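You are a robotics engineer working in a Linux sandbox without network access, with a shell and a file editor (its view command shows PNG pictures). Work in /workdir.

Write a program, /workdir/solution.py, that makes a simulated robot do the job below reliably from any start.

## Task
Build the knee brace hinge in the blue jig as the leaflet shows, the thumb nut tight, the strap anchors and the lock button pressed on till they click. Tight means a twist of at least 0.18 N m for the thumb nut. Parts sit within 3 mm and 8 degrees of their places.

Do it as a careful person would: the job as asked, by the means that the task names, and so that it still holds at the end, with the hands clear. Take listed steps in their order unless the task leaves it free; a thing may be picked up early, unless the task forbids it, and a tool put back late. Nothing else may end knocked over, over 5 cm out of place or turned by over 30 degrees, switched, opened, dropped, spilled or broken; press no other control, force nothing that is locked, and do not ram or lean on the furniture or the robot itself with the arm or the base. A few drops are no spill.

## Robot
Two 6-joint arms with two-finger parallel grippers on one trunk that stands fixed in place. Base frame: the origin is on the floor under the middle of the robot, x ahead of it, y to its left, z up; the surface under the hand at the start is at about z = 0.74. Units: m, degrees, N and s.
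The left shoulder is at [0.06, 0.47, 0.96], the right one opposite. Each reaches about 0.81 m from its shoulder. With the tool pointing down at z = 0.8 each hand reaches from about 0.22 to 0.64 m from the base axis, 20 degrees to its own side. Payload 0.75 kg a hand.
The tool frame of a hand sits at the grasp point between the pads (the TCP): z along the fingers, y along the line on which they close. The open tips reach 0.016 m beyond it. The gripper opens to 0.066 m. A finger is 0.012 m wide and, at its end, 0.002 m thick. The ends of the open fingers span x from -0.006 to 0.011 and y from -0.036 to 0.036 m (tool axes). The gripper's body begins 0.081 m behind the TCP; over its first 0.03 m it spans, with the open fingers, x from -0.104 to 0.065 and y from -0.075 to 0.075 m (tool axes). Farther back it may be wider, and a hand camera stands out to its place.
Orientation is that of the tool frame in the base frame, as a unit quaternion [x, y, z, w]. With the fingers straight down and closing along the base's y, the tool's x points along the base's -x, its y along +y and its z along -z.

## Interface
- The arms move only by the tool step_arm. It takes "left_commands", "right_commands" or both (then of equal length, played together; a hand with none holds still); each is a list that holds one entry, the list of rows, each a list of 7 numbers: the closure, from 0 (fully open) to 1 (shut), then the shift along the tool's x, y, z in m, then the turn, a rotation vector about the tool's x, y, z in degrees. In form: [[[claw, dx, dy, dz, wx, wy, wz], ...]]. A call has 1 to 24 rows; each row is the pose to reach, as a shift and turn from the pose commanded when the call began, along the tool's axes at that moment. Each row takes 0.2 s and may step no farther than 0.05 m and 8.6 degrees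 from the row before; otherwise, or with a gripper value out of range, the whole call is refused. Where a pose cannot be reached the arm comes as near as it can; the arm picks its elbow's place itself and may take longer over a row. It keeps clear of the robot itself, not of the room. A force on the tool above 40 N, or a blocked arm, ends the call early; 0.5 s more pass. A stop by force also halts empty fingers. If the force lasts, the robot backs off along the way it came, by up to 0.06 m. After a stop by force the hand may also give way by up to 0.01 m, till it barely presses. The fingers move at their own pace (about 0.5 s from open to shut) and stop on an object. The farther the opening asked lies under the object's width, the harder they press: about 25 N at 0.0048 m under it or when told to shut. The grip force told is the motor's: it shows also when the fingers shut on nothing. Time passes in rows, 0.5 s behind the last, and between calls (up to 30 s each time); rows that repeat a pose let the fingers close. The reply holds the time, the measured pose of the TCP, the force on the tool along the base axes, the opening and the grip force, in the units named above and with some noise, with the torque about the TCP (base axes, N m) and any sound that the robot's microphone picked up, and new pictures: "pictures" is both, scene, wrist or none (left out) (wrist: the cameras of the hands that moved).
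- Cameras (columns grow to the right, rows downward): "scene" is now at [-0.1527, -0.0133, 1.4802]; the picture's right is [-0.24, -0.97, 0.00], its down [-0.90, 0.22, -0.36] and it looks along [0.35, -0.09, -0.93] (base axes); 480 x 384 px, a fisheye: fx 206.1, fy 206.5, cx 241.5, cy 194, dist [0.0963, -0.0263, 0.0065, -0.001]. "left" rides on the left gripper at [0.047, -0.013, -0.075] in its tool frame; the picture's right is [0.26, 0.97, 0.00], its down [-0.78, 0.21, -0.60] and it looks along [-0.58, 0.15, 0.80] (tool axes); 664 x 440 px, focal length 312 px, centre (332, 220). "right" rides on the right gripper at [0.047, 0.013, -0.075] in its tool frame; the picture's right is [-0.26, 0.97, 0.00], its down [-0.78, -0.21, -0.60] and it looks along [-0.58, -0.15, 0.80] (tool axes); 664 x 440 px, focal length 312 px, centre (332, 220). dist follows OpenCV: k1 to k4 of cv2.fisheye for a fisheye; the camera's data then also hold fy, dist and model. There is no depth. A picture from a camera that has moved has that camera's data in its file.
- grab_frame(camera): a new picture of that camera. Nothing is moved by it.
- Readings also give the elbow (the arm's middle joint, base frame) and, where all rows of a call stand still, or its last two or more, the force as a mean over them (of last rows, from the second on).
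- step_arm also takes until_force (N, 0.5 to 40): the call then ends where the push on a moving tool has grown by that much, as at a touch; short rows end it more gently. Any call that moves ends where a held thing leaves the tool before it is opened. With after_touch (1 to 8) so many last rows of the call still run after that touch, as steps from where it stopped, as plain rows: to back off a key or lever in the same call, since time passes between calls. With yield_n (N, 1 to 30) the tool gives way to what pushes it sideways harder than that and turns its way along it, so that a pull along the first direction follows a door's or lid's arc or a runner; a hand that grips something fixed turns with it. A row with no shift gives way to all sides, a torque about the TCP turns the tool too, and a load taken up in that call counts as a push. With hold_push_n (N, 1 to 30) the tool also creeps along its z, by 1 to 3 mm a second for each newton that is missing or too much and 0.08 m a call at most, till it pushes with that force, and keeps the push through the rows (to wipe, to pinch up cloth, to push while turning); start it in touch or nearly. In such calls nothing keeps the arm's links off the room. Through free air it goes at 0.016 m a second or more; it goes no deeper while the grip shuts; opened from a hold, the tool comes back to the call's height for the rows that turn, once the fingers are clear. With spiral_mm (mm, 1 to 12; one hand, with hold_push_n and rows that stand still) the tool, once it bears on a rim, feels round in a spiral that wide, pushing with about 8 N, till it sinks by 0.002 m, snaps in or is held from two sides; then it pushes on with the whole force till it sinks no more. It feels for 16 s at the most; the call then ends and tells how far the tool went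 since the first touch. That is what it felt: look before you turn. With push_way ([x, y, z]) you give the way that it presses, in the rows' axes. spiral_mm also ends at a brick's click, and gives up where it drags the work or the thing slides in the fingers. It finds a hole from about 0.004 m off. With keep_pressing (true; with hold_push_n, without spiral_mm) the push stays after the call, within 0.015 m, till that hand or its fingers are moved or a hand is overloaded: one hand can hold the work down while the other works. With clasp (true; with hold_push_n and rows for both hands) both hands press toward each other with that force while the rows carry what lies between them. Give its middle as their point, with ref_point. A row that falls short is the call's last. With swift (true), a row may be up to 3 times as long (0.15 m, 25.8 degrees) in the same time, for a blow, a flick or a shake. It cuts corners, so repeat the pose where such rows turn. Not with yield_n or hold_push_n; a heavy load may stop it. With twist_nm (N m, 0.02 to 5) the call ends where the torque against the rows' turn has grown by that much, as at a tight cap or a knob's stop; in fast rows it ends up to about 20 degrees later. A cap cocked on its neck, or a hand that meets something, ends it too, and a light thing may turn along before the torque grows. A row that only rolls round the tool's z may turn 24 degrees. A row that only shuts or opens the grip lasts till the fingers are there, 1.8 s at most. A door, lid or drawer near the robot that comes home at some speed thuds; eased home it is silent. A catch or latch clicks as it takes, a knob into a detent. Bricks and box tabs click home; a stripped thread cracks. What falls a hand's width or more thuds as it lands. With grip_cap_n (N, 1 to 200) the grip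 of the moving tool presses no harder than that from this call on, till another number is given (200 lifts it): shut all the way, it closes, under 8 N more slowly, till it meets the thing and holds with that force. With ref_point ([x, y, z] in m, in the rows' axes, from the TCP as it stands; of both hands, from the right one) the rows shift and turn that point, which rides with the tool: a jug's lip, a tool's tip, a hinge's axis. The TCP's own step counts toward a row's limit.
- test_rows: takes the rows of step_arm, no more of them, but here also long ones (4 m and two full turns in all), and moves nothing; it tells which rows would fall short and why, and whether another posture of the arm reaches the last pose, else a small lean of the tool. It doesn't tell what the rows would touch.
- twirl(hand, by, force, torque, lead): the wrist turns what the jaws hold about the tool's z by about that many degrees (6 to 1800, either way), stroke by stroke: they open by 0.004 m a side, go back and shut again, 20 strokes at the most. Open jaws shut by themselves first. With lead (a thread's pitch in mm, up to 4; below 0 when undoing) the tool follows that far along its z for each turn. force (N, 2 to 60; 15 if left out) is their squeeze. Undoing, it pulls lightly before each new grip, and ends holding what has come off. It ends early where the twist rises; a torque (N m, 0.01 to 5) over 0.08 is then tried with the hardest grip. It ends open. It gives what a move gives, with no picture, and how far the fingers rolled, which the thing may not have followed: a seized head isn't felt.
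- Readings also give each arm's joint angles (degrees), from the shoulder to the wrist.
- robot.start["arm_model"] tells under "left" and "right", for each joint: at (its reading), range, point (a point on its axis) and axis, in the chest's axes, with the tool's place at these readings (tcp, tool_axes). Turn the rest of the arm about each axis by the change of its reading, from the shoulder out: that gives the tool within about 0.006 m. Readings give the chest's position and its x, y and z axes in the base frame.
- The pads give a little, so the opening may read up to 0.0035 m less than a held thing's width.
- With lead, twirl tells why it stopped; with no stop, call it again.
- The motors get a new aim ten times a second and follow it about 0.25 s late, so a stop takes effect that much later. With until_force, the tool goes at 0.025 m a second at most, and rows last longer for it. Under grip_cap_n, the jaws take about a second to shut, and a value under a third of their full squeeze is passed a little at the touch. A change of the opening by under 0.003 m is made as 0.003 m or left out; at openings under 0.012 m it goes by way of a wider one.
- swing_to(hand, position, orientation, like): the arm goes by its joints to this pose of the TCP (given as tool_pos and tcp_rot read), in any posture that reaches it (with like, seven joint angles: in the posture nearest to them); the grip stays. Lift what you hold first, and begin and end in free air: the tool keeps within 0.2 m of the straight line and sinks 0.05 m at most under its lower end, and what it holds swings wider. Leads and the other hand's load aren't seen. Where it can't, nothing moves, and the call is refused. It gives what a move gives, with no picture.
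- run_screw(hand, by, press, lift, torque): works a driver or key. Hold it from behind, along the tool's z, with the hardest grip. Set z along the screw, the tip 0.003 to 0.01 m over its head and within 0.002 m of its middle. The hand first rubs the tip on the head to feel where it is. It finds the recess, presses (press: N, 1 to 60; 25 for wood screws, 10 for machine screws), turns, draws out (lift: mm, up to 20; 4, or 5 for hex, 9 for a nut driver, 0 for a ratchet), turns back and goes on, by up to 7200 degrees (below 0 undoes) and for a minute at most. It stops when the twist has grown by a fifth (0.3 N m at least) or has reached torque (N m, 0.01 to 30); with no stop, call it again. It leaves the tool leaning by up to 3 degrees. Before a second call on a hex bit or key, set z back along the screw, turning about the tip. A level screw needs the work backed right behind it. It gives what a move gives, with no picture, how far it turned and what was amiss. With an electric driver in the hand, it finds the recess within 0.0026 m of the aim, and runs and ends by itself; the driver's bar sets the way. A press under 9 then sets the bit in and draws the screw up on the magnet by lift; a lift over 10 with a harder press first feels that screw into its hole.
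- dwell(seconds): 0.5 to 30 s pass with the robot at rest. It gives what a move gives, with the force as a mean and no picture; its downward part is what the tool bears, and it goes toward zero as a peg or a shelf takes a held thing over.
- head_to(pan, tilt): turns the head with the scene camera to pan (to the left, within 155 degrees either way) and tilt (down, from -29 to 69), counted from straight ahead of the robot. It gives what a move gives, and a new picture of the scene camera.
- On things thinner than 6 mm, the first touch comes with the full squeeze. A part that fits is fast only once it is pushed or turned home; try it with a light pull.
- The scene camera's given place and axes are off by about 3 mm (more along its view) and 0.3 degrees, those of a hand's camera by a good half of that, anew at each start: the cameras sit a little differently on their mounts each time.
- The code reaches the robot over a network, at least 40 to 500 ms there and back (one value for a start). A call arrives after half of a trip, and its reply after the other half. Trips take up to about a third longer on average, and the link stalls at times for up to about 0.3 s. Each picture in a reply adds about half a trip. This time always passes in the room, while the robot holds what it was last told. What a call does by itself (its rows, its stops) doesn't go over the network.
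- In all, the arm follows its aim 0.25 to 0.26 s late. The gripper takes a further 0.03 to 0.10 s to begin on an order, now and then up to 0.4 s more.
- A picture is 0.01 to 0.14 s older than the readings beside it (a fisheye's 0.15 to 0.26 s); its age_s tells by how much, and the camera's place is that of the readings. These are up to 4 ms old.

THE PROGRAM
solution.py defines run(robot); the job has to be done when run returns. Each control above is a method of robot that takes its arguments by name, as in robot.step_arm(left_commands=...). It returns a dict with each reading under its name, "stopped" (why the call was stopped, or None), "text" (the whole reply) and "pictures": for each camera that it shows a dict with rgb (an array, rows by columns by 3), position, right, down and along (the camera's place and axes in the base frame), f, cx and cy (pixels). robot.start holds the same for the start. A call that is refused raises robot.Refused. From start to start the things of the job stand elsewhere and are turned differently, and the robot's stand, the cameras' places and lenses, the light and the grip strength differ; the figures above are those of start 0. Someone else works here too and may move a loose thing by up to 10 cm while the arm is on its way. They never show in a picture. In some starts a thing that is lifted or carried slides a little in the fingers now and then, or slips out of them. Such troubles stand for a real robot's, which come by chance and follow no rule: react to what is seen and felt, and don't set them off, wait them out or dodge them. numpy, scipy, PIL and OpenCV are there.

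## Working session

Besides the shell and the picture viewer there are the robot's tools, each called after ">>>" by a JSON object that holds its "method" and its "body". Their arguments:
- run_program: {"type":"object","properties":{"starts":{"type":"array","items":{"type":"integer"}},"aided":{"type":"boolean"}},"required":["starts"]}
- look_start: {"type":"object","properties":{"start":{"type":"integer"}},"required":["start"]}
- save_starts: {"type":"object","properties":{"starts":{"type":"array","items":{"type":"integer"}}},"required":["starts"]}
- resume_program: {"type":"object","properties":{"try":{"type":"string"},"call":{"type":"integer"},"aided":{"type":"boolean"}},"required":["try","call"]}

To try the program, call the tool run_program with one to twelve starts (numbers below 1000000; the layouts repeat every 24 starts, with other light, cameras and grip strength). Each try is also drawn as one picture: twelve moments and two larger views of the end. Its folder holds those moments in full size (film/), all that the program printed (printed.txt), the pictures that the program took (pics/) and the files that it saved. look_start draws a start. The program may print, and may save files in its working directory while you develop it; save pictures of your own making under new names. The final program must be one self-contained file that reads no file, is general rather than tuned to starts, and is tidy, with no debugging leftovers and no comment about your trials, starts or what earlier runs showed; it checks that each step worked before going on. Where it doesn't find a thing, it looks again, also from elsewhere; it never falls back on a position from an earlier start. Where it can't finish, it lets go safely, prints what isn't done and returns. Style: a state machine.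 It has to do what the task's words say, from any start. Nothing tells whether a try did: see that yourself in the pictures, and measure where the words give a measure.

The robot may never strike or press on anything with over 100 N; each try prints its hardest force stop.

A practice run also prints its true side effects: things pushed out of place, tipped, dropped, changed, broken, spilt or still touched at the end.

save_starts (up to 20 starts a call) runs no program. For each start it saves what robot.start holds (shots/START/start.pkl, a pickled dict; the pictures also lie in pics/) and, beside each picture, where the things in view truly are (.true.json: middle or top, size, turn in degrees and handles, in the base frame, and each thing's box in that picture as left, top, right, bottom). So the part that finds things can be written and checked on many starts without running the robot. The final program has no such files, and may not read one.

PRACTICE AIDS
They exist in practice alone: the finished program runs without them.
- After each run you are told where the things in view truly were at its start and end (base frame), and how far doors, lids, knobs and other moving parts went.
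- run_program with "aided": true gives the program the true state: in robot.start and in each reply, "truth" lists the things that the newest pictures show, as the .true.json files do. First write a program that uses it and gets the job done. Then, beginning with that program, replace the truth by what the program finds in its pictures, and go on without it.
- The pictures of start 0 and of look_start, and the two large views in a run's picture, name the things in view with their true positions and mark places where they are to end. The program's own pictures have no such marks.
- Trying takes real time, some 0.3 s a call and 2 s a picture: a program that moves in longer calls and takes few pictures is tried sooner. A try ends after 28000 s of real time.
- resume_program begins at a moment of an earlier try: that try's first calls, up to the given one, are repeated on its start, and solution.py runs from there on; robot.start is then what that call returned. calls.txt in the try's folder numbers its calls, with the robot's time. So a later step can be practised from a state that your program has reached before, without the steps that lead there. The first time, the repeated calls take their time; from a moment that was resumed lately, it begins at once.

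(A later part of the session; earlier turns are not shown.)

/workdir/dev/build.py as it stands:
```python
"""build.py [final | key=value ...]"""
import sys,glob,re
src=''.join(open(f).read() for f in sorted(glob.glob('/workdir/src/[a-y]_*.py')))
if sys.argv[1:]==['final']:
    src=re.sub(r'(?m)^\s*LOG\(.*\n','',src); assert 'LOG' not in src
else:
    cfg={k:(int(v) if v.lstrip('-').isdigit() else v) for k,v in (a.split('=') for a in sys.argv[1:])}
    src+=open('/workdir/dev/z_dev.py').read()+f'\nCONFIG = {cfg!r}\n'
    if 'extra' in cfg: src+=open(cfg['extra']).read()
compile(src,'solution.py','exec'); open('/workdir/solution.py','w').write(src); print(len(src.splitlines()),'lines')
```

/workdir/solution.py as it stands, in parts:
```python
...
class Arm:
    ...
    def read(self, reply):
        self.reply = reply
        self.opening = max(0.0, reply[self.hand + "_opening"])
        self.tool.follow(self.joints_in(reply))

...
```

```bash
cd /workdir; cat > dev/sub.py <<'E'
def _p(f): return '/workdir/src/'+f+('' if f.endswith('.py') else '.py')
def sub(f,a,b):
    s=open(_p(f)).read(); assert s.count(a)>=1,(f,a); open(_p(f),'w').write(s.replace(a,b))
def between(f,a,b,new):
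    s=open(_p(f)).read(); i=s.index(a); j=s.index(b,i) if b else len(s); open(_p(f),'w').write(s[:i]+new+s[j:])
E
python3 /tmp/e.py && python3 dev/build.py && python3 dev/fake.py 2 | tail -3; tail -3 solution.py
```

```text
2071 lines
The hinge is built.
t 814.6999999999992 calls 431 upsets 0
    print('placed', len(job.placed), 't', DEV['t'], 'calls', DEV['n'], 'cpu', round(time.process_time() - DEV['cpu']))

CONFIG = {}
```

>>> {"method": "run_program", "body": {"starts": [0,1,2,3,4,5,6,7,8,9], "aided": true}}

```text
start 0: the program ran to its end; ended at 1829 s after 1318 calls; force stops 0; side effects: none; picture: runs/026_start0/film.png
truly, at the start (base frame, m): round knee pad middle [0.657, 0.335, 0.745], turned -87.0 degrees; hinge hub middle [0.684, 0.426, 0.763], turned -90.0 degrees; long thigh bar middle [0.455, 0.146, 0.764], turned -93.0 degrees; nylon washer middle [0.388, -0.019, 0.759], turned -93.0 degrees; short calf bar middle [0.4, 0.157, 0.76], turned -93.0 degrees; nylon washer middle [0.442, -0.082, 0.759], turned -93.0 degrees; angle plate middle [0.41, -0.201, 0.762], turned -93.0 degrees; green stop pin middle [0.385, -0.08, 0.765], turned -93.0 degrees; red stop pin middle [0.383, -0.122, 0.765], turned -93.0 degrees; padded cuff middle [0.406, 0.33, 0.753], turned -112.0 degrees; padded cuff middle [0.417, 0.427, 0.753], turned -110.0 degrees; padded cuff middle [0.462, -0.322, 0.753], turned -86.0 degrees; padded cuff middle [0.509, -0.473, 0.753], turned -72.0 degrees; thumb nut middle [0.656, -0.278, 0.752], turned -113.0 degrees; lock button middle [0.771, -0.35, 0.747], turned -117.0 degrees; strap anchor middle [0.57, 0.363, 0.747], turned -79.0 degrees
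truly, at the end (base frame, m): round knee pad middle [0.592, 0.009, 0.757], turned -25.0 degrees; hinge hub middle [0.6, 0.01, 0.786], turned -92.0 degrees; nylon washer middle [0.593, 0.011, 0.777], turned -109.0 degrees; long thigh bar middle [0.592, 0.115, 0.778], turned -90.0 degrees; short calf bar middle [0.593, -0.082, 0.78], turned -90.0 degrees; angle plate middle [0.599, 0.01, 0.789], turned -92.0 degrees; padded cuff middle [0.592, 0.115, 0.772], turned -89.0 degrees; padded cuff middle [0.592, 0.205, 0.772], turned -90.0 degrees; padded cuff middle [0.593, -0.165, 0.779], turned -90.0 degrees; padded cuff middle [0.593, -0.085, 0.779], turned -90.0 degrees; thumb nut middle [0.592, 0.01, 0.805], turned -146.0 degrees; lock button middle [0.592, 0.066, 0.779], turned 90.0 degrees; strap anchor middle [0.592, 0.115, 0.779], turned -90.0 degrees; strap anchor middle [0.592, 0.205, 0.779], turned -90.0 degrees; strap anchor middle [0.593, -0.085, 0.786], turned -89.0 degrees; strap anchor middle [0.593, -0.165, 0.786], turned -92.0 degrees
The hinge is built.
placed 20 t 1828.8 calls 1318 cpu 64

start 1: the program ran to its end; ended at 1371 s after 955 calls; force stops 0; side effects: none; picture: runs/026_start1/film.png
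truly, at the start (base frame, m): round knee pad middle [0.74, 0.311, 0.745], turned -93.0 degrees; hinge hub middle [0.752, 0.439, 0.763], turned -98.0 degrees; nylon washer middle [0.436, -0.013, 0.759], turned -91.0 degrees; long thigh bar middle [0.439, 0.156, 0.764], turned -91.0 degrees; nylon washer middle [0.379, -0.012, 0.759], turned -91.0 degrees; short calf bar middle [0.384, 0.165, 0.76], turned -91.0 degrees; nylon washer middle [0.435, -0.073, 0.759], turned -91.0 degrees; angle plate middle [0.408, -0.193, 0.762], turned -91.0 degrees; green stop pin middle [0.378, -0.073, 0.765], turned -91.0 degrees; red stop pin middle [0.377, -0.115, 0.765], turned -91.0 degrees; padded cuff middle [0.441, 0.34, 0.753], turned -92.0 degrees; padded cuff middle [0.46, 0.477, 0.753], turned -93.0 degrees; padded cuff middle [0.431, -0.287, 0.753], turned -93.0 degrees; padded cuff middle [0.448, -0.414, 0.753], turned -83.0 degrees; thumb nut middle [0.658, -0.316, 0.752], turned -128.0 degrees; strap anchor middle [0.582, 0.363, 0.747], turned -102.0 degrees
truly, at the end (base frame, m): round knee pad middle [0.592, 0.009, 0.757], turned -113.0 degrees; hinge hub middle [0.6, 0.01, 0.786], turned -91.0 degrees; nylon washer middle [0.592, 0.011, 0.777], turned -53.0 degrees; long thigh bar middle [0.592, 0.114, 0.778], turned -90.0 degrees; short calf bar middle [0.592, -0.082, 0.78], turned -90.0 degrees; angle plate middle [0.6, 0.011, 0.789], turned -92.0 degrees; padded cuff middle [0.592, 0.205, 0.772], turned -90.0 degrees; padded cuff middle [0.593, 0.115, 0.772], turned -90.0 degrees; padded cuff middle [0.593, -0.084, 0.779], turned 90.0 degrees; padded cuff middle [0.593, -0.164, 0.779], turned -90.0 degrees; thumb nut middle [0.593, 0.01, 0.805], turned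 -95.0 degrees; lock button middle [0.592, 0.065, 0.779], turned 91.0 degrees; strap anchor middle [0.593, 0.115, 0.779], turned -89.0 degrees; strap anchor middle [0.592, 0.205, 0.779], turned -89.0 degrees; strap anchor middle [0.593, -0.084, 0.786], turned -88.0 degrees; strap anchor middle [0.593, -0.164, 0.786], turned -90.0 degrees
The hinge is built.
placed 20 t 1371.2 calls 955 cpu 46

start 2: the program ran to its end; ended at 1890 s after 1090 calls; force stops 0; side effects: none; picture: runs/026_start2/film.png
truly, at the start (base frame, m): round knee pad middle [0.661, 0.317, 0.745], turned -116.0 degrees; hinge hub middle [0.765, 0.428, 0.763], turned -77.0 degrees; nylon washer middle [0.466, -0.029, 0.759], turned -91.0 degrees; long thigh bar middle [0.469, 0.14, 0.764], turned -91.0 degrees; nylon washer middle [0.409, -0.027, 0.759], turned -91.0 degrees; short calf bar middle [0.414, 0.15, 0.76], turned -91.0 degrees; nylon washer middle [0.465, -0.088, 0.759], turned -91.0 degrees; angle plate middle [0.437, -0.208, 0.762], turned -91.0 degrees; green stop pin middle [0.408, -0.088, 0.765], turned -91.0 degrees; red stop pin middle [0.407, -0.13, 0.765], turned -91.0 degrees; padded cuff middle [0.434, 0.323, 0.753], turned -103.0 degrees; padded cuff middle [0.431, 0.448, 0.753], turned -59.0 degrees; padded cuff middle [0.459, -0.313, 0.753], turned -93.0 degrees; padded cuff middle [0.429, -0.433, 0.753], turned -66.0 degrees; thumb nut middle [0.694, -0.278, 0.752], turned -73.0 degrees; lock button middle [0.769, -0.41, 0.747], turned -92.0 degrees
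truly, at the end (base frame, m): round knee pad middle [0.592, 0.01, 0.757], turned -154.0 degrees; hinge hub middle [0.6, 0.011, 0.786], turned -92.0 degrees; nylon washer middle [0.591, 0.011, 0.777], turned -108.0 degrees; long thigh bar middle [0.592, 0.115, 0.778], turned -90.0 degrees; short calf bar middle [0.592, -0.082, 0.78], turned -90.0 degrees; angle plate middle [0.599, 0.01, 0.789], turned -92.0 degrees; padded cuff middle [0.593, 0.205, 0.772], turned -90.0 degrees; padded cuff middle [0.592, 0.115, 0.772], turned 90.0 degrees; padded cuff middle [0.593, -0.085, 0.779], turned 90.0 degrees; padded cuff middle [0.593, -0.165, 0.779], turned -90.0 degrees; thumb nut middle [0.592, 0.011, 0.805], turned -106.0 degrees; lock button middle [0.592, 0.066, 0.779], turned 90.0 degrees; strap anchor middle [0.592, 0.115, 0.779], turned -90.0 degrees; strap anchor middle [0.593, 0.205, 0.779], turned -91.0 degrees; strap anchor middle [0.593, -0.085, 0.786], turned -89.0 degrees; strap anchor middle [0.593, -0.165, 0.786], turned -88.0 degrees
The hinge is built.
placed 20 t 1889.4 calls 1090 cpu 56

start 3: the program ran to its end; ended at 1466 s after 897 calls; force stops 0; side effects: none; picture: runs/026_start3/film.png
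truly, at the start (base frame, m): round knee pad middle [0.646, 0.34, 0.745], turned -89.0 degrees; hinge hub middle [0.699, 0.429, 0.763], turned -84.0 degrees; nylon washer middle [0.454, -0.035, 0.759], turned -94.0 degrees; long thigh bar middle [0.467, 0.134, 0.764], turned -94.0 degrees; nylon washer middle [0.398, -0.031, 0.759], turned -94.0 degrees; short calf bar middle [0.413, 0.146, 0.76], turned -94.0 degrees; nylon washer middle [0.45, -0.095, 0.759], turned -94.0 degrees; angle plate middle [0.415, -0.212, 0.762], turned -94.0 degrees; green stop pin middle [0.393, -0.091, 0.765], turned -94.0 degrees; red stop pin middle [0.39, -0.133, 0.765], turned -94.0 degrees; padded cuff middle [0.441, 0.339, 0.753], turned -90.0 degrees; padded cuff middle [0.4, 0.458, 0.753], turned -93.0 degrees; padded cuff middle [0.452, -0.327, 0.753], turned -83.0 degrees; padded cuff middle [0.458, -0.455, 0.753], turned -69.0 degrees; thumb nut middle [0.628, -0.289, 0.752], turned -53.0 degrees; lock button middle [0.665, -0.355, 0.747], turned -51.0 degrees
truly, at the end (base frame, m): round knee pad middle [0.592, 0.009, 0.757], turned -139.0 degrees; hinge hub middle [0.601, 0.01, 0.786], turned -91.0 degrees; nylon washer middle [0.593, 0.01, 0.777], turned -109.0 degrees; long thigh bar middle [0.592, 0.114, 0.778], turned -90.0 degrees; short calf bar middle [0.592, -0.083, 0.78], turned -90.0 degrees; angle plate middle [0.6, 0.01, 0.789], turned -91.0 degrees; padded cuff middle [0.593, 0.204, 0.772], turned -90.0 degrees; padded cuff middle [0.593, 0.115, 0.772], turned -90.0 degrees; padded cuff middle [0.592, -0.165, 0.779], turned -90.0 degrees; padded cuff middle [0.593, -0.085, 0.779], turned -90.0 degrees; thumb nut middle [0.593, 0.01, 0.805], turned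 -128.0 degrees; lock button middle [0.592, 0.065, 0.779], turned 89.0 degrees; strap anchor middle [0.593, 0.204, 0.779], turned -90.0 degrees; strap anchor middle [0.593, 0.115, 0.779], turned -89.0 degrees; strap anchor middle [0.593, -0.085, 0.786], turned -89.0 degrees; strap anchor middle [0.592, -0.165, 0.786], turned -88.0 degrees
The hinge is built.
placed 20 t 1466.2 calls 897 cpu 46

start 4: the program ran to its end; ended at 1364 s after 894 calls; force stops 0; side effects: none; picture: runs/026_start4/film.png
truly, at the start (base frame, m): round knee pad middle [0.699, 0.324, 0.745], turned -109.0 degrees; hinge hub middle [0.714, 0.427, 0.763], turned -125.0 degrees; nylon washer middle [0.448, -0.032, 0.759], turned -91.0 degrees; long thigh bar middle [0.451, 0.137, 0.764], turned -91.0 degrees; nylon washer middle [0.391, -0.031, 0.759], turned -91.0 degrees; short calf bar middle [0.396, 0.146, 0.76], turned -91.0 degrees; nylon washer middle [0.447, -0.092, 0.759], turned -91.0 degrees; angle plate middle [0.42, -0.211, 0.762], turned -91.0 degrees; green stop pin middle [0.39, -0.092, 0.765], turned -91.0 degrees; red stop pin middle [0.389, -0.134, 0.765], turned -91.0 degrees; padded cuff middle [0.444, 0.329, 0.753], turned -95.0 degrees; padded cuff middle [0.446, 0.425, 0.753], turned -67.0 degrees; padded cuff middle [0.456, -0.318, 0.753], turned -76.0 degrees; padded cuff middle [0.433, -0.443, 0.753], turned -97.0 degrees; thumb nut middle [0.696, -0.311, 0.752], turned -61.0 degrees; lock button middle [0.596, -0.299, 0.747], turned -89.0 degrees
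truly, at the end (base frame, m): round knee pad middle [0.592, 0.009, 0.757], turned -134.0 degrees; hinge hub middle [0.6, 0.01, 0.786], turned -92.0 degrees; nylon washer middle [0.592, 0.011, 0.777], turned -108.0 degrees; long thigh bar middle [0.592, 0.114, 0.778], turned -90.0 degrees; short calf bar middle [0.593, -0.082, 0.78], turned -90.0 degrees; angle plate middle [0.599, 0.011, 0.789], turned -93.0 degrees; padded cuff middle [0.593, 0.205, 0.772], turned -90.0 degrees; padded cuff middle [0.592, 0.115, 0.772], turned 90.0 degrees; padded cuff middle [0.593, -0.085, 0.779], turned -90.0 degrees; padded cuff middle [0.593, -0.165, 0.779], turned -90.0 degrees; thumb nut middle [0.592, 0.011, 0.805], turned -125.0 degrees; lock button middle [0.592, 0.065, 0.779], turned 90.0 degrees; strap anchor middle [0.592, 0.115, 0.779], turned -90.0 degrees; strap anchor middle [0.593, 0.205, 0.779], turned -90.0 degrees; strap anchor middle [0.593, -0.165, 0.786], turned -90.0 degrees; strap anchor middle [0.593, -0.085, 0.786], turned -89.0 degrees
The hinge is built.
placed 20 t 1363.9 calls 894 cpu 46

start 5: the program ran to its end; ended at 1532 s after 863 calls; force stops 0; side effects: none; picture: runs/026_start5/film.png
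truly, at the start (base frame, m): round knee pad middle [0.701, 0.246, 0.745], turned -93.0 degrees; hinge hub middle [0.774, 0.366, 0.763], turned -57.0 degrees; nylon washer middle [0.476, -0.019, 0.759], turned -88.0 degrees; long thigh bar middle [0.47, 0.15, 0.764], turned -88.0 degrees; nylon washer middle [0.419, -0.021, 0.759], turned -88.0 degrees; short calf bar middle [0.415, 0.156, 0.76], turned -88.0 degrees; nylon washer middle [0.478, -0.079, 0.759], turned -88.0 degrees; angle plate middle [0.456, -0.2, 0.762], turned -88.0 degrees; green stop pin middle [0.421, -0.082, 0.765], turned -88.0 degrees; red stop pin middle [0.422, -0.124, 0.765], turned -88.0 degrees; padded cuff middle [0.424, 0.331, 0.753], turned -86.0 degrees; padded cuff middle [0.414, 0.404, 0.753], turned -94.0 degrees; padded cuff middle [0.448, -0.303, 0.753], turned -76.0 degrees; padded cuff middle [0.452, -0.418, 0.753], turned -62.0 degrees; thumb nut middle [0.643, -0.269, 0.752], turned -101.0 degrees; lock button middle [0.768, -0.341, 0.747], turned -81.0 degrees
truly, at the end (base frame, m): round knee pad middle [0.592, 0.009, 0.757], turned -38.0 degrees; hinge hub middle [0.6, 0.01, 0.786], turned -91.0 degrees; nylon washer middle [0.592, 0.01, 0.777], turned -109.0 degrees; long thigh bar middle [0.592, 0.114, 0.778], turned -90.0 degrees; short calf bar middle [0.592, -0.083, 0.78], turned -90.0 degrees; angle plate middle [0.6, 0.01, 0.789], turned -92.0 degrees; padded cuff middle [0.593, 0.114, 0.772], turned -90.0 degrees; padded cuff middle [0.593, 0.205, 0.772], turned -91.0 degrees; padded cuff middle [0.592, -0.165, 0.779], turned -90.0 degrees; padded cuff middle [0.593, -0.085, 0.779], turned -90.0 degrees; thumb nut middle [0.593, 0.01, 0.805], turned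 -152.0 degrees; lock button middle [0.592, 0.065, 0.779], turned -89.0 degrees; strap anchor middle [0.593, 0.205, 0.779], turned -91.0 degrees; strap anchor middle [0.593, 0.114, 0.779], turned -90.0 degrees; strap anchor middle [0.593, -0.085, 0.786], turned -90.0 degrees; strap anchor middle [0.592, -0.165, 0.786], turned -90.0 degrees
The hinge is built.
placed 20 t 1531.3 calls 863 cpu 46

start 6: the program ran to its end; ended at 1698 s after 980 calls; force stops 0; side effects: none; picture: runs/026_start6/film.png
truly, at the start (base frame, m): round knee pad middle [0.674, 0.344, 0.745], turned -86.0 degrees; hinge hub middle [0.662, 0.447, 0.763], turned -89.0 degrees; nylon washer middle [0.446, -0.01, 0.759], turned -91.0 degrees; long thigh bar middle [0.449, 0.159, 0.764], turned -91.0 degrees; nylon washer middle [0.389, -0.009, 0.759], turned -91.0 degrees; short calf bar middle [0.394, 0.168, 0.76], turned -91.0 degrees; nylon washer middle [0.445, -0.07, 0.759], turned -91.0 degrees; angle plate middle [0.418, -0.189, 0.762], turned -91.0 degrees; green stop pin middle [0.388, -0.07, 0.765], turned -91.0 degrees; red stop pin middle [0.388, -0.112, 0.765], turned -91.0 degrees; padded cuff middle [0.428, 0.336, 0.753], turned -92.0 degrees; padded cuff middle [0.416, 0.456, 0.753], turned -75.0 degrees; padded cuff middle [0.439, -0.307, 0.753], turned -90.0 degrees; padded cuff middle [0.444, -0.401, 0.753], turned -55.0 degrees; thumb nut middle [0.706, -0.222, 0.752], turned -72.0 degrees; lock button middle [0.603, -0.319, 0.747], turned -79.0 degrees
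truly, at the end (base frame, m): round knee pad middle [0.592, 0.009, 0.757], turned -121.0 degrees; hinge hub middle [0.6, 0.01, 0.786], turned -91.0 degrees; nylon washer middle [0.592, 0.01, 0.777], turned -108.0 degrees; long thigh bar middle [0.592, 0.114, 0.778], turned -90.0 degrees; short calf bar middle [0.592, -0.083, 0.78], turned -90.0 degrees; angle plate middle [0.6, 0.01, 0.789], turned -91.0 degrees; padded cuff middle [0.592, 0.115, 0.772], turned -90.0 degrees; padded cuff middle [0.593, 0.205, 0.772], turned -90.0 degrees; padded cuff middle [0.593, -0.085, 0.779], turned 90.0 degrees; padded cuff middle [0.592, -0.165, 0.779], turned -90.0 degrees; thumb nut middle [0.593, 0.01, 0.805], turned -85.0 degrees; lock button middle [0.592, 0.065, 0.779], turned 89.0 degrees; strap anchor middle [0.592, 0.115, 0.779], turned -91.0 degrees; strap anchor middle [0.593, 0.205, 0.779], turned -90.0 degrees; strap anchor middle [0.593, -0.085, 0.786], turned -90.0 degrees; strap anchor middle [0.592, -0.165, 0.786], turned -90.0 degrees
The hinge is built.
placed 20 t 1698.2 calls 980 cpu 48

start 7: the program ran to its end; ended at 606 s after 436 calls; force stops 0; side effects: none; picture: runs/026_start7/film.png
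truly, at the start (base frame, m): round knee pad middle [0.653, 0.318, 0.745], turned -81.0 degrees; hinge hub middle [0.785, 0.383, 0.763], turned -62.0 degrees; nylon washer middle [0.435, -0.029, 0.759], turned -89.0 degrees; long thigh bar middle [0.431, 0.14, 0.764], turned -89.0 degrees; nylon washer middle [0.378, -0.03, 0.759], turned -89.0 degrees; short calf bar middle [0.376, 0.147, 0.76], turned -89.0 degrees; nylon washer middle [0.436, -0.089, 0.759], turned -89.0 degrees; angle plate middle [0.413, -0.209, 0.762], turned -89.0 degrees; green stop pin middle [0.379, -0.091, 0.765], turned -89.0 degrees; red stop pin middle [0.38, -0.133, 0.765], turned -89.0 degrees; padded cuff middle [0.433, 0.318, 0.753], turned -89.0 degrees; padded cuff middle [0.456, 0.393, 0.753], turned -84.0 degrees; padded cuff middle [0.398, -0.326, 0.753], turned -82.0 degrees; padded cuff middle [0.445, -0.442, 0.753], turned -90.0 degrees; thumb nut middle [0.764, -0.292, 0.752], turned -62.0 degrees; lock button middle [0.698, -0.433, 0.747], turned -58.0 degrees
truly, at the end (base frame, m): round knee pad middle [0.592, 0.011, 0.757], turned -51.0 degrees; hinge hub middle [0.6, 0.01, 0.785], turned -90.0 degrees; long thigh bar middle [0.431, 0.14, 0.764], turned -89.0 degrees; short calf bar middle [0.376, 0.147, 0.76], turned -89.0 degrees; nylon washer middle [0.583, 0.008, 0.78], turned -44.0 degrees; angle plate middle [0.413, -0.209, 0.762], turned -89.0 degrees; padded cuff middle [0.592, 0.115, 0.772], turned 90.0 degrees; padded cuff middle [0.591, 0.205, 0.772], turned -90.0 degrees; padded cuff middle [0.592, -0.164, 0.779], turned -90.0 degrees; padded cuff middle [0.591, -0.086, 0.779], turned -90.0 degrees; thumb nut middle [0.764, -0.292, 0.752], turned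 -62.0 degrees; lock button middle [0.698, -0.433, 0.747], turned -58.0 degrees; strap anchor middle [0.527, 0.298, 0.747], turned -71.0 degrees; strap anchor middle [0.551, 0.423, 0.747], turned -107.0 degrees; strap anchor middle [0.596, -0.344, 0.747], turned -93.0 degrees; strap anchor middle [0.624, -0.449, 0.747], turned -87.0 degrees
Not done: washer, thigh bar, washer, calf bar, washer, plate, green pin, red pin, nut, button, anchor, anchor, anchor, anchor
placed 6 t 605.8 calls 436 cpu 26

start 8: the program ran to its end; ended at 2462 s after 1593 calls; force stops 0; side effects: kb lock is still touched; picture: runs/026_start8/film.png
truly, at the start (base frame, m): round knee pad middle [0.688, 0.314, 0.745], turned -125.0 degrees; hinge hub middle [0.696, 0.433, 0.763], turned -81.0 degrees; nylon washer middle [0.472, -0.032, 0.759], turned -90.0 degrees; long thigh bar middle [0.473, 0.137, 0.764], turned -90.0 degrees; nylon washer middle [0.415, -0.031, 0.759], turned -90.0 degrees; short calf bar middle [0.418, 0.146, 0.76], turned -90.0 degrees; nylon washer middle [0.472, -0.092, 0.759], turned -90.0 degrees; angle plate middle [0.446, -0.212, 0.762], turned -90.0 degrees; green stop pin middle [0.415, -0.092, 0.765], turned -90.0 degrees; red stop pin middle [0.415, -0.134, 0.765], turned -90.0 degrees; padded cuff middle [0.399, 0.308, 0.753], turned -88.0 degrees; padded cuff middle [0.411, 0.415, 0.753], turned -73.0 degrees; padded cuff middle [0.406, -0.309, 0.753], turned -96.0 degrees; padded cuff middle [0.448, -0.433, 0.753], turned -68.0 degrees; thumb nut middle [0.566, -0.257, 0.752], turned -89.0 degrees; lock button middle [0.699, -0.406, 0.747], turned -70.0 degrees
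truly, at the end (base frame, m): round knee pad middle [0.592, 0.009, 0.757], turned -87.0 degrees; hinge hub middle [0.599, 0.01, 0.786], turned -90.0 degrees; long thigh bar middle [0.609, 0.112, 0.778], turned -100.0 degrees; short calf bar middle [0.592, -0.083, 0.78], turned -89.0 degrees; nylon washer middle [0.591, 0.01, 0.77], turned -66.0 degrees; angle plate middle [0.598, 0.01, 0.789], turned -90.0 degrees; green stop pin middle [0.572, 0.02, 0.786], turned -32.0 degrees; red stop pin middle [0.572, -0.001, 0.786], turned -79.0 degrees; padded cuff middle [0.591, 0.115, 0.772], turned 90.0 degrees; padded cuff middle [0.593, 0.205, 0.772], turned -91.0 degrees; padded cuff middle [0.593, -0.085, 0.779], turned 89.0 degrees; padded cuff middle [0.593, -0.165, 0.779], turned -90.0 degrees; thumb nut middle [0.592, 0.01, 0.805], turned -16.0 degrees; lock button middle [0.594, 0.066, 0.802], turned 89.0 degrees; strap anchor middle [0.585, -0.337, 0.747], turned -102.0 degrees; strap anchor middle [0.564, -0.404, 0.747], turned -89.0 degrees
placed 15 t 2461.4 calls 1593 cpu 77

start 9: the program ran to its end; ended at 580 s after 423 calls; force stops 0; side effects: none; picture: runs/026_start9/film.png
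truly, at the start (base frame, m): round knee pad middle [0.715, 0.298, 0.745], turned -75.0 degrees; hinge hub middle [0.738, 0.427, 0.763], turned -95.0 degrees; nylon washer middle [0.476, -0.032, 0.759], turned -89.0 degrees; long thigh bar middle [0.474, 0.137, 0.764], turned -89.0 degrees; nylon washer middle [0.419, -0.033, 0.759], turned -89.0 degrees; short calf bar middle [0.419, 0.144, 0.76], turned -89.0 degrees; nylon washer middle [0.477, -0.092, 0.759], turned -89.0 degrees; angle plate middle [0.453, -0.213, 0.762], turned -89.0 degrees; green stop pin middle [0.42, -0.094, 0.765], turned -89.0 degrees; red stop pin middle [0.421, -0.136, 0.765], turned -89.0 degrees; padded cuff middle [0.435, 0.318, 0.753], turned -83.0 degrees; padded cuff middle [0.433, 0.448, 0.753], turned -79.0 degrees; padded cuff middle [0.457, -0.317, 0.753], turned -75.0 degrees; padded cuff middle [0.43, -0.427, 0.753], turned -70.0 degrees; thumb nut middle [0.743, -0.287, 0.752], turned -114.0 degrees; lock button middle [0.712, -0.402, 0.747], turned -96.0 degrees
truly, at the end (base frame, m): round knee pad middle [0.593, 0.01, 0.757], turned -48.0 degrees; hinge hub middle [0.6, 0.01, 0.785], turned -91.0 degrees; long thigh bar middle [0.592, 0.115, 0.778], turned -90.0 degrees; short calf bar middle [0.591, -0.082, 0.78], turned -90.0 degrees; angle plate middle [0.453, -0.213, 0.762], turned -89.0 degrees; padded cuff middle [0.592, 0.116, 0.772], turned -90.0 degrees; padded cuff middle [0.592, 0.206, 0.772], turned -90.0 degrees; padded cuff middle [0.591, -0.085, 0.779], turned -90.0 degrees; padded cuff middle [0.592, -0.164, 0.779], turned -90.0 degrees; thumb nut middle [0.743, -0.287, 0.752], turned -114.0 degrees; lock button middle [0.712, -0.402, 0.747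], turned -96.0 degrees; strap anchor middle [0.571, 0.322, 0.747], turned -107.0 degrees; strap anchor middle [0.599, 0.465, 0.747], turned -125.0 degrees; strap anchor middle [0.622, -0.25, 0.747], turned -100.0 degrees; strap anchor middle [0.602, -0.31, 0.747], turned -87.0 degrees
Not done: washer, plate, green pin, red pin, nut, button, anchor, anchor, anchor, anchor
placed 10 t 579.5 calls 423 cpu 26
```

```bash
cd /workdir
cp -r src /tmp/src_026; python3 dev/brief.py 026_start7 026_start8 026_start9 | cut -c1-420
```

```text
# 026_start7
 0   90s @0 | cuff L t23 d0.0 hGhhhE sits[ 0.7 -0.2 -0.1] t0.3 y0.1
 1   35s @55 | cuff L t7 d0.0 hGhhE sits[ 0.2 -0.1 -0. ] t0.3 y0.1
 2   39s @84 | cuff R t27 d0.0 hGhhE sits[ 0.3 0. -0.1] t0.7 y0.2
 3   34s @111 | cuff R t11 d0.0 hGhhE sits[ 1.4 0.8 -0. ] t0.3 y0.0
 4   41s @138 | pad L t39 d6.2 hGhhE sits[0.8 0.4 0.1] t0.5 y0.0
 5   49s @165 | hub L t43 d0.0 hG !left@173 RECOVER@173 SEARCH@175 | hub L t47 d0.0 hGhEE sits[ 0.7 0.6 -0.2] t0.2 y0.2
 6  318s @199 | washer L t39 d6.0 hGhhEEhhEEhhhEhEEhhhhhEhhhhhEhhhhhEhh RECOVER@381 SEARCH@383 GIVE_UP@435 WITHDRAW@435 REPORT@436
# 026_start8
 0   91s @0 | cuff L t23 d0.0 hGhE sits[0.6 0.5 0. ] t0.3 y0.1
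 1   81s @47 | cuff L t7 d0.0 hhhhhGhhhhE sits[ 0.6 -0.8 0.1] t0.3 y0.0
 2   67s @104 | cuff R t31 d0.0 hhGhhE sits[1.7 0.4 0.1] t0.3 y0.2
 3   39s @141 | cuff R t15 d0.0 hGhE sits[ 0.6 -0.2 0.1] t0.4 y0.0
 4   45s @166 | pad L t43 d2.3 hGhE sits[0.9 0.1 0. ] t0.3 y0.0
 5   45s @191 | hub L t43 d0.0 hGhEE sits[ 0.8 0.1 -0.1] t0.3 y0.1
 6   92s @218 | washer L t39 d5.9 hGhhhEhhhhEhEE sits[-0.1 -0.1 0.2] t0.1 y0.0
 7   52s @285 | thigh bar L t35 d0.0 hGhhhEE sits[-0.1 -0.2 0.3] t0.2 y0.1
 8   47s @320 | washer L t39 d6.4 hGhhEE sits[-0.2 -0.3 0.2] t0.1 y0.0
 9   87s @349 | calf bar R t43 d1.5 hGhhhhhEhhEE sits[-0.3 0.3 0.3] t0.4 y0.2
10   61s @407 | washer L t39 d6.4 hGhEhhhEE sits[ 0.2 -0.1 0.5] t0.1 y0.0
11   52s @445 | plate R t47 d0.0 hGhEE sits[-0.6 0.3 0.5] t0.1 y0.5
12   60s @476 | green pin L t39 d1.8 hGhhhhEE sits[-0.1 0.1 -0.2] t0.7 y0.0
13   43s @514 | red pin L t43 d2.9 hGhhEE sits[-0.2 0.1 -0.4] t0.1 y0.0
14  441s @543 | nut R t47 d0.0  SEARCH@547 | nut R t47 d0.0 hGhhhEhhE sits[-0.1 -0. -0.4] t0.1 y0.0 REACH_NUT@599h............................................................................................
15 1159s @765 | button R t23 d0.0 relay hG SET_DOWN@775h | button L t35 d0.0 hGhhEhhhhhEhhhhEhEhEhEhhhEhE SET_DOWN@925h | button L t35 d0.0 hGhhEhhhEhhhEhhEhEhhhEhhhEhE SET_DOWN@1080h | button L t35 d0.0 hGhEhhEhhhhhEhEhEhEhhhhhEhhhhhE SET_DOWN@1252h | button L t35 d0.0 hGhEhEhhhhhEhhEhEhhEhhhhhEhhhhhE SET_DOWN@1432h | button L t35 d0.0 hGhEhEhhhhEhEhhEhhhhEhhhhEhE SET_DOWN@1593
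# 026_start9
 0   66s @0 | cuff L t15 d0.0 hGhEhE sits[ 1.6 -0.4 -0.1] t0.1 y0.4
 1   31s @48 | cuff L t7 d0.0 hGhE sits[ 0.7 0.2 -0. ] t0.2 y0.1
 2   41s @72 | cuff R t27 d0.0 hGhhE sits[ 0.1 -0.1 -0. ] t0.7 y0.0
 3   38s @101 | cuff R t11 d0.0 hGhhE sits[1.5 0.6 0.1] t0.4 y0.2
 4   36s @132 | pad L t43 d7.0 hGhE sits[0.6 0.1 0. ] t0.4 y0.0
 5   37s @156 | hub L t43 d0.0 hGhEE sits[-0. 1.1 -0.1] t0.2 y1.1
 6   36s @182 | washer L t39 d6.0 hGhhEE sits[0.4 0.5 0.3] t0.1 y0.0
 7   39s @211 | thigh bar L t35 d1.5 hGhhEE sits[-0.1 0. 0.1] t0.1 y0.2
 8   29s @244 | washer L t39 d5.9 hGhEE sits[-0.1 -0.1 0.2] t0.1 y0.0
 9   79s @266 | calf bar R t43 d2.9 hGhhEEhhhhEhEE sits[ 0. 0.3 -0. ] t0.3 y0.2
10  149s @330 | washer L t39 d5.9 hGhEhE SET_DOWN@364h | washer L t39 d6.4  SEARCH@378 SEARCH@381 GIVE_UP@422 WITHDRAW@422 REPORT@423
```

```bash
cd /workdir; python3 dev/brief.py 026_start0 026_start1 026_start2 026_start3 026_start4 026_start5 026_start6 | sed 's/ sits\[[^]]*\] t[0-9.]* y[0-9.]*/ S/g; s/\.\.\.\.*/…/g' | cut -c1-230
```

```text
# 026_start0
 0   86s @0 | cuff L t19 d0.0 hGhhEhhhhE S
 1   46s @61 | cuff L t7 d0.0 hGhEhE S
 2   47s @98 | cuff R t27 d0.0 hGhhhE S
 3   29s @130 | cuff R t15 d0.0 hGhE S
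 4   45s @152 | pad L t43 d7.0 hhGhE S
 5   36s @179 | hub L t43 d0.0 hGhEE S
 6   72s @202 | washer L t39 d5.9 hhGhhhhhEhEE S
 7   36s @262 | thigh bar L t35 d0.0 hGhEE S
 8  138s @289 | washer L t39 d6.4 hGhhhhEhhhhEhhhhhEhhEhhEE S
 9  310s @401 | calf bar R t43 d1.5 hGhhhEhEEhEhhhhhEhhhhEEhhEhhhEhhhhE SET_DOWN@557h | calf bar R t43 d2.0 hGhEhhhEhEhhhhEhhhEE S
10  101s @663 | washer L t39 d6.9 hGhhhhhEhhhhhEhhEE S
11   62s @741 | plate R t47 d0.0 hGhhhhEE S
12   45s @785 | green pin L t39 d1.3 hGhhhEE S
13   38s @816 | red pin L t43 d2.8 hGhhhEE S
14  382s @846 | nut R t43 d0.0 hGhhhEhhE S REACH_NUT@894h…
15  101s @1063 | button R t47 d0.0 relay hG SET_DOWN@1073h | button L t35 d0.0 hGhhE S PRESS@1112h !snap@1120 clicked True height -1.4
16   61s @1123 | anchor L t23 d0.0 hGhhhhE S PRESS@1160h !snap@1169 clicked True height -1.9
17   46s @1172 | anchor L t15 d0.0 hGhE S PRESS@1196h !snap@1206 clicked True height -1.7
18   95s @1208 | anchor R t31 d0.0 hhGhhhhhEhEhhE S PRESS@1269h !snap@1278 clicked True height -1.0
19   48s @1281 | anchor R t19 d0.0 hGhhE S PRESS@1307h !snap@1314 clicked True height -1.7
20    5s @1317 WITHDRAW@1317 REPORT@1318
# 026_start1
 0   71s @0 | cuff L t19 d0.0 hGhhE S
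 1   36s @45 | cuff L t7 d0.0 hGhhE S
 2   48s @74 | cuff R t31 d0.0 hGhE S
 3   58s @102 | cuff R t11 d0.0 hGhhhEhhE S
 4   34s @150 | pad L t43 d8.4 hGhE S
 5   40s @173 | hub L t47 d0.0 hGhEE S
 6   40s @201 | washer L t39 d6.0 hGhhEE S
 7   35s @231 | thigh bar L t35 d0.0 hGhEE S
 8   62s @258 | washer L t39 d6.4 hGhhhhEhhEE S
 9   48s @310 | calf bar R t39 d3.0 hGhhhEE S
10   55s @346 | washer L t39 d6.4 hGhhhhEE S
11   57s @388 | plate R t47 d0.0 hGhhhhEE S
12   76s @430 | green pin L t39 d1.8 hGhhhhhEhhhEE S
13   30s @490 | red pin L t43 d2.9 hGhEE S
14  329s @514 | nut R t43 d0.0 hGhE S REACH_NUT@536h…
15  113s @692 | button R t15 d0.0 relay hG SET_DOWN@701h | button L t35 d0.0  SEARCH@715 | button L t35 d0.0 hGhEhE S PRESS@752h !snap@760 clicked True height -1.8
16   44s @763 | anchor L t23 d0.0 hGhE S PRESS@787h !snap@796 clicked True height -0.9
17   45s @799 | anchor L t11 d0.0 hGhE S PRESS@824h !snap@833 clicked True height -1.0
18   94s @835 | anchor R t23 d0.0 hGhhhEhhhEhE S PRESS@901h !snap@910 clicked True height -1.0
19   50s @913 | anchor R t15 d0.0 hGhhE S PRESS@942h !snap@952 clicked True height -1.4
20    5s @954 WITHDRAW@954 REPORT@955
# 026_start2
 0   84s @0 | cuff L t27 d0.0 hGhhE S
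 1   38s @43 | cuff L t11 d0.0 hGhE S
 2   57s @66 | cuff R t31 d0.0 hGhE S
 3   39s @94 | cuff R t11 d0.0 hGhE S
 4   44s @118 | pad L t43 d8.4 hGhhE S
 5   43s @142 | hub L t43 d0.0 hGhEE S
 6   68s @167 | washer L t39 d6.0 hGhhhEhEE S
 7   45s @213 | thigh bar L t39 d1.3 hGhEE S
 8   42s @243 | washer L t39 d6.4 hGhEE S
 9  430s @267 | calf bar R t43 d2.8 hGhEhEEhEEhhhEhhEhhEEhEhEE SET_DOWN@398h | calf bar R t43 d1.6 hGhhhEEhEEhhhhhEE S S S S S | calf bar R t47 d0.0 hGhEhhEE S
10   63s @543 | washer L t39 d6.4 hGhEhhEE S
11   50s @580 | plate R t47 d0.0 hGhEE S
12   53s @607 | green pin L t39 d1.3 hGhhhEE S
13   48s @638 | red pin L t43 d2.4 hGhhhEE S
14  381s @668 | nut R t43 d0.0 hGhE S REACH_NUT@691h…
15  104s @845 | button R t43 d0.0 relay hG SET_DOWN@853h | button L t35 d0.0 hGhE S PRESS@888h !snap@896 clicked True height -1.8
16   69s @899 | anchor L t23 d0.0 hGhEhE S PRESS@934h !snap@942 clicked True height -0.7
17   59s @945 | anchor L t15 d0.0 hGhhE S PRESS@971h !snap@979 clicked True height -1.0
18   99s @982 | anchor R t35 d0.0 hGhhhhhEhE S PRESS@1034h !snap@1042 clicked True height -0.9
19   68s @1045 | anchor R t19 d0.0 hGhhhE S PRESS@1078h !snap@1086 clicked True height -1.3
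20    5s @1089 WITHDRAW@1089 REPORT@1090
# 026_start3
 0   70s @0 | cuff L t15 d0.0  SEARCH@13 | cuff L t19 d0.0 hGhE S
 1   51s @39 | cuff L t7 d0.0 hhGhhE S
 2   50s @75 | cuff R t27 d0.0 hGhhE S
 3   35s @106 | cuff R t15 d0.0 hGhE S
 4   45s @131 | pad L t47 d1.2 hGhEE S
 5   51s @160 | hub L t43 d0.0 hGhhEE S
 6   34s @192 | washer L t39 d6.0 hGhEE S
 7   38s @216 | thigh bar L t35 d0.0 hGhEE S
 8   48s @241 | washer L t39 d6.4 hGhhhEE S
 9   84s @272 | calf bar R t43 d1.5 hGhhhEhhhhEE S
10   42s @330 | washer L t39 d6.4 hGhEE S
11   55s @355 | plate R t47 d0.0 hGhhEE S
12   52s @388 | green pin L t39 d1.8 hGhhhEE S
13   42s @421 | red pin L t43 d2.9 hGhhEE S
14  365s @449 | nut R t47 d0.0 hGhE S REACH_NUT@471h…
15  164s @629 | button R t19 d0.0 relay hG SET_DOWN@638h | button L t35 d0.0 hGhhhEhhhhEhhE S PRESS@723h !snap@732 clicked True height -1.6
16   63s @735 | anchor L t23 d0.0 hGhhhE S PRESS@767h !snap@775 clicked True height -1.4
17   50s @778 | anchor L t15 d0.0 hGhE S PRESS@801h !snap@810 clicked True height -1.5
18   64s @812 | anchor R t31 d0.0 hGhhE S PRESS@841h !snap@851 clicked True height -1.3
19   60s @854 | anchor R t19 d0.0 hhGhE S PRESS@884h !snap@894 clicked True height -1.6
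20    5s @896 WITHDRAW@896 REPORT@897
# 026_start4
 0   75s @0 | cuff L t27 d0.0 hGhhhE S
 1   31s @44 | cuff L t11 d0.0 hGhE S
 2   38s @68 | cuff R t27 d0.0 hGhE S
 3   36s @93 | cuff R t11 d0.0 hGhE S
 4   35s @121 | pad L t43 d7.3 hGhE S
 5   73s @144 | hub L t47 d0.0  SEARCH@147 | hub L t55 d0.0 hGhEhhhEE S
 6   72s @190 | washer L t39 d6.0 hGhhhhhEhhEE S
 7   38s @246 | thigh bar L t35 d0.0 hGhEE S
 8   37s @275 | washer L t39 d6.4 hGhEE S
 9   78s @299 | calf bar R t43 d3.0 hGhEhhhEEhEE S
10   56s @359 | washer L t39 d5.9 hGhEhhEE S
11   44s @398 | plate R t47 d0.0 hGhEE S
12   37s @426 | green pin L t39 d1.8 hGhEE S
13   39s @450 | red pin L t43 d3.0 hGhhEE S
14  364s @480 | nut R t47 d0.0 hGhE S REACH_NUT@503h…
15  103s @675 | button R t15 d0.0 relay hG SET_DOWN@685h | button L t35 d0.0 hGhhhE S PRESS@727h !snap@736 clicked True height -1.5
16   60s @740 | anchor L t27 d0.0 hGhhhhE S PRESS@774h !snap@783 clicked True height -1.6
17   47s @786 | anchor L t15 d0.0 hGhE S PRESS@812h !snap@820 clicked True height -1.0
18   54s @823 | anchor R t35 d0.0 hGhE S PRESS@849h !snap@857 clicked True height -1.1
19   44s @860 | anchor R t19 d0.0 hGhE S PRESS@882h !snap@890 clicked True height -1.6
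20    5s @893 WITHDRAW@893 REPORT@894
# 026_start5
 0   87s @0 | cuff L t15 d0.0 hGhhE S
 1   51s @48 | cuff L t7 d0.0 h SEARCH@52 | cuff L t7 d0.0 hGhE S
 2   49s @79 | cuff R t27 d0.0 hGhE S
 3   43s @106 | cuff R t11 d0.0 hGhhE S
 4   50s @134 | pad L t47 d0.0 hGhEE S
 5   48s @162 | hub L t47 d0.0 hGhhEE S
 6   39s @191 | washer L t39 d5.9 hGhEE S
 7   53s @215 | thigh bar L t35 d1.4 hGhhhEE S
 8   44s @249 | washer L t39 d5.9 hGhEE S
 9   82s @274 | calf bar R t43 d2.9 hGhEhhhhhEE S
10   70s @326 | washer L t39 d5.9 hGhhEhhhEE S
11   66s @368 | plate R t47 d0.0 hGhhhhEE S
12   47s @407 | green pin L t39 d1.8 hGhhEE S
13   46s @433 | red pin L t43 d2.8 hGhhEE S
14  404s @462 | nut R t43 d0.0 hGhhE S REACH_NUT@490h…
15  105s @653 | button R t43 d0.0 relay hG SET_DOWN@663h | button L t35 d0.0 hGhE S PRESS@699h !snap@708 clicked True height -1.7
16   58s @710 | anchor L t23 d0.0 hGhE S PRESS@735h !snap@743 clicked True height -1.1
17   54s @746 | anchor L t15 d0.0 hGhE S PRESS@770h !snap@780 clicked True height -1.1
18   60s @782 | anchor R t31 d0.0 hGhE S PRESS@805h !snap@814 clicked True height -1.2
19   68s @817 | anchor R t15 d0.0 hGhhhE S PRESS@850h !snap@859 clicked True height -1.7
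20    5s @862 WITHDRAW@862 REPORT@863
# 026_start6
 0   75s @0 | cuff L t19 d0.0 hGhE S
 1   38s @40 | cuff L t11 d0.0 hGhE S
 2   59s @64 | cuff R t35 d0.0 hGhE S
 3   40s @94 | cuff R t15 d0.0 hGhE S
 4   45s @117 | pad L t43 d7.3 hhGhE S
 5   46s @142 | hub L t47 d0.0 hGhEE S
 6   50s @168 | washer L t43 d6.0 hGhhhEE S
 7   41s @201 | thigh bar L t43 d1.1 hGhEE S
 8   49s @226 | washer L t43 d6.5 hGhhEE S
 9  146s @254 | calf bar R t43 d4.4 hGhhhEhhhhhEEhhhhhEE S
10   63s @353 | washer L t43 d6.0 hGhEhEE S
11   52s @391 | plate R t51 d0.0 hGhEE S
12   43s @420 | green pin L t39 d1.3 hGhEE S
13   51s @444 | red pin L t43 d2.9 hGhhhEE S
14  403s @477 | nut R t43 d0.0 hGhhhhE S REACH_NUT@509h…
15  108s @664 | button R t15 d0.0 relay hhG SET_DOWN@675h | button L t39 d0.0 hGhE S PRESS@709h !snap@719 clicked True height -1.7
16   93s @721 | anchor L t23 d0.0 hhGhhhEhhE S PRESS@772h !snap@781 clicked True height -1.1
17   53s @784 | anchor L t15 d0.0 hGhE S PRESS@808h !snap@816 clicked True height -1.1
18  182s @818 | anchor R t31 d0.0 hGhhEhhEhEhhEhhhEhhEhE S PRESS@932h !snap@940 clicked True height -1.0
19   56s @943 | anchor R t19 d0.0 hGhE S PRESS@969h !snap@976 clicked True height -1.4
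20    5s @979 WITHDRAW@979 REPORT@980
```

```bash
cd /workdir; for s in 0 1 2 3 4 5 6 7 8 9; do echo $s $(grep "== " runs/026_start$s/log.txt | sed -n '1p;$p' | sed 's/  */ /g' | tr '\n' ' '); done; ls -la --time-style=full-iso runs/026_start8/film.png; nproc; grep "== next_step" runs/026_start1/log.txt | sed 's/  */ /g'
```

```text
0 [ 0 0.0] == start step 0 cpu 0 at 03:56:36 [1318 1828.8] == report step 20 cpu 64 at 05:23:42
1 [ 0 0.0] == start step 0 cpu 0 at 03:56:34 [955 1371.2] == report step 20 cpu 46 at 04:58:09
2 [ 0 0.0] == start step 0 cpu 0 at 03:56:56 [1090 1889.4] == report step 20 cpu 56 at 05:23:06
3 [ 0 0.0] == start step 0 cpu 0 at 03:56:57 [897 1466.2] == report step 20 cpu 46 at 05:00:21
4 [ 0 0.0] == start step 0 cpu 0 at 03:56:13 [894 1363.9] == report step 20 cpu 46 at 04:56:59
5 [ 0 0.0] == start step 0 cpu 0 at 03:56:33 [863 1531.3] == report step 20 cpu 46 at 05:04:24
6 [ 0 0.0] == start step 0 cpu 0 at 03:56:36 [980 1698.2] == report step 20 cpu 48 at 05:12:39
7 [ 0 0.0] == start step 0 cpu 0 at 03:56:14 [436 605.8] == report step 6 cpu 26 at 04:16:58
8 [ 0 0.0] == start step 0 cpu 0 at 03:56:14 [1593 2461.4] == set_down step 15 cpu 77 at 05:54:05
9 [ 0 0.0] == start step 0 cpu 0 at 03:56:13 [423 579.5] == report step 10 cpu 26 at 04:16:08
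-rw-r--r-- 1 agent agent 1258132 1970-01-01 00:00:00.000000000 +0000 runs/026_start8/film.png
2
[ 45 70.9] == next_step step 0 cpu 7 at 03:58:37
[ 74 106.7] == next_step step 1 cpu 8 at 03:59:52
[102 154.8] == next_step step 2 cpu 9 at 04:01:23
[150 212.5] == next_step step 3 cpu 11 at 04:03:18
[173 246.5] == next_step step 4 cpu 11 at 04:04:20
[201 286.0] == next_step step 5 cpu 13 at 04:05:36
[231 326.4] == next_step step 6 cpu 14 at 04:07:03
[258 361.8] == next_step step 7 cpu 16 at 04:08:11
[310 423.8] == next_step step 8 cpu 18 at 04:10:52
[346 472.2] == next_step step 9 cpu 20 at 04:12:46
[388 527.3] == next_step step 10 cpu 22 at 04:14:28
[430 584.4] == next_step step 11 cpu 23 at 04:16:21
[490 660.9] == next_step step 12 cpu 25 at 04:19:02
[514 690.8] == next_step step 13 cpu 27 at 04:19:57
[692 1019.4] == next_step step 14 cpu 33 at 04:44:14
[763 1132.7] == next_step step 15 cpu 39 at 04:47:56
[799 1177.2] == next_step step 16 cpu 40 at 04:49:38
[835 1222.0] == next_step step 17 cpu 42 at 04:51:47
[913 1316.2] == next_step step 18 cpu 44 at 04:56:04
[954 1366.5] == next_step step 19 cpu 46 at 04:58:02
```

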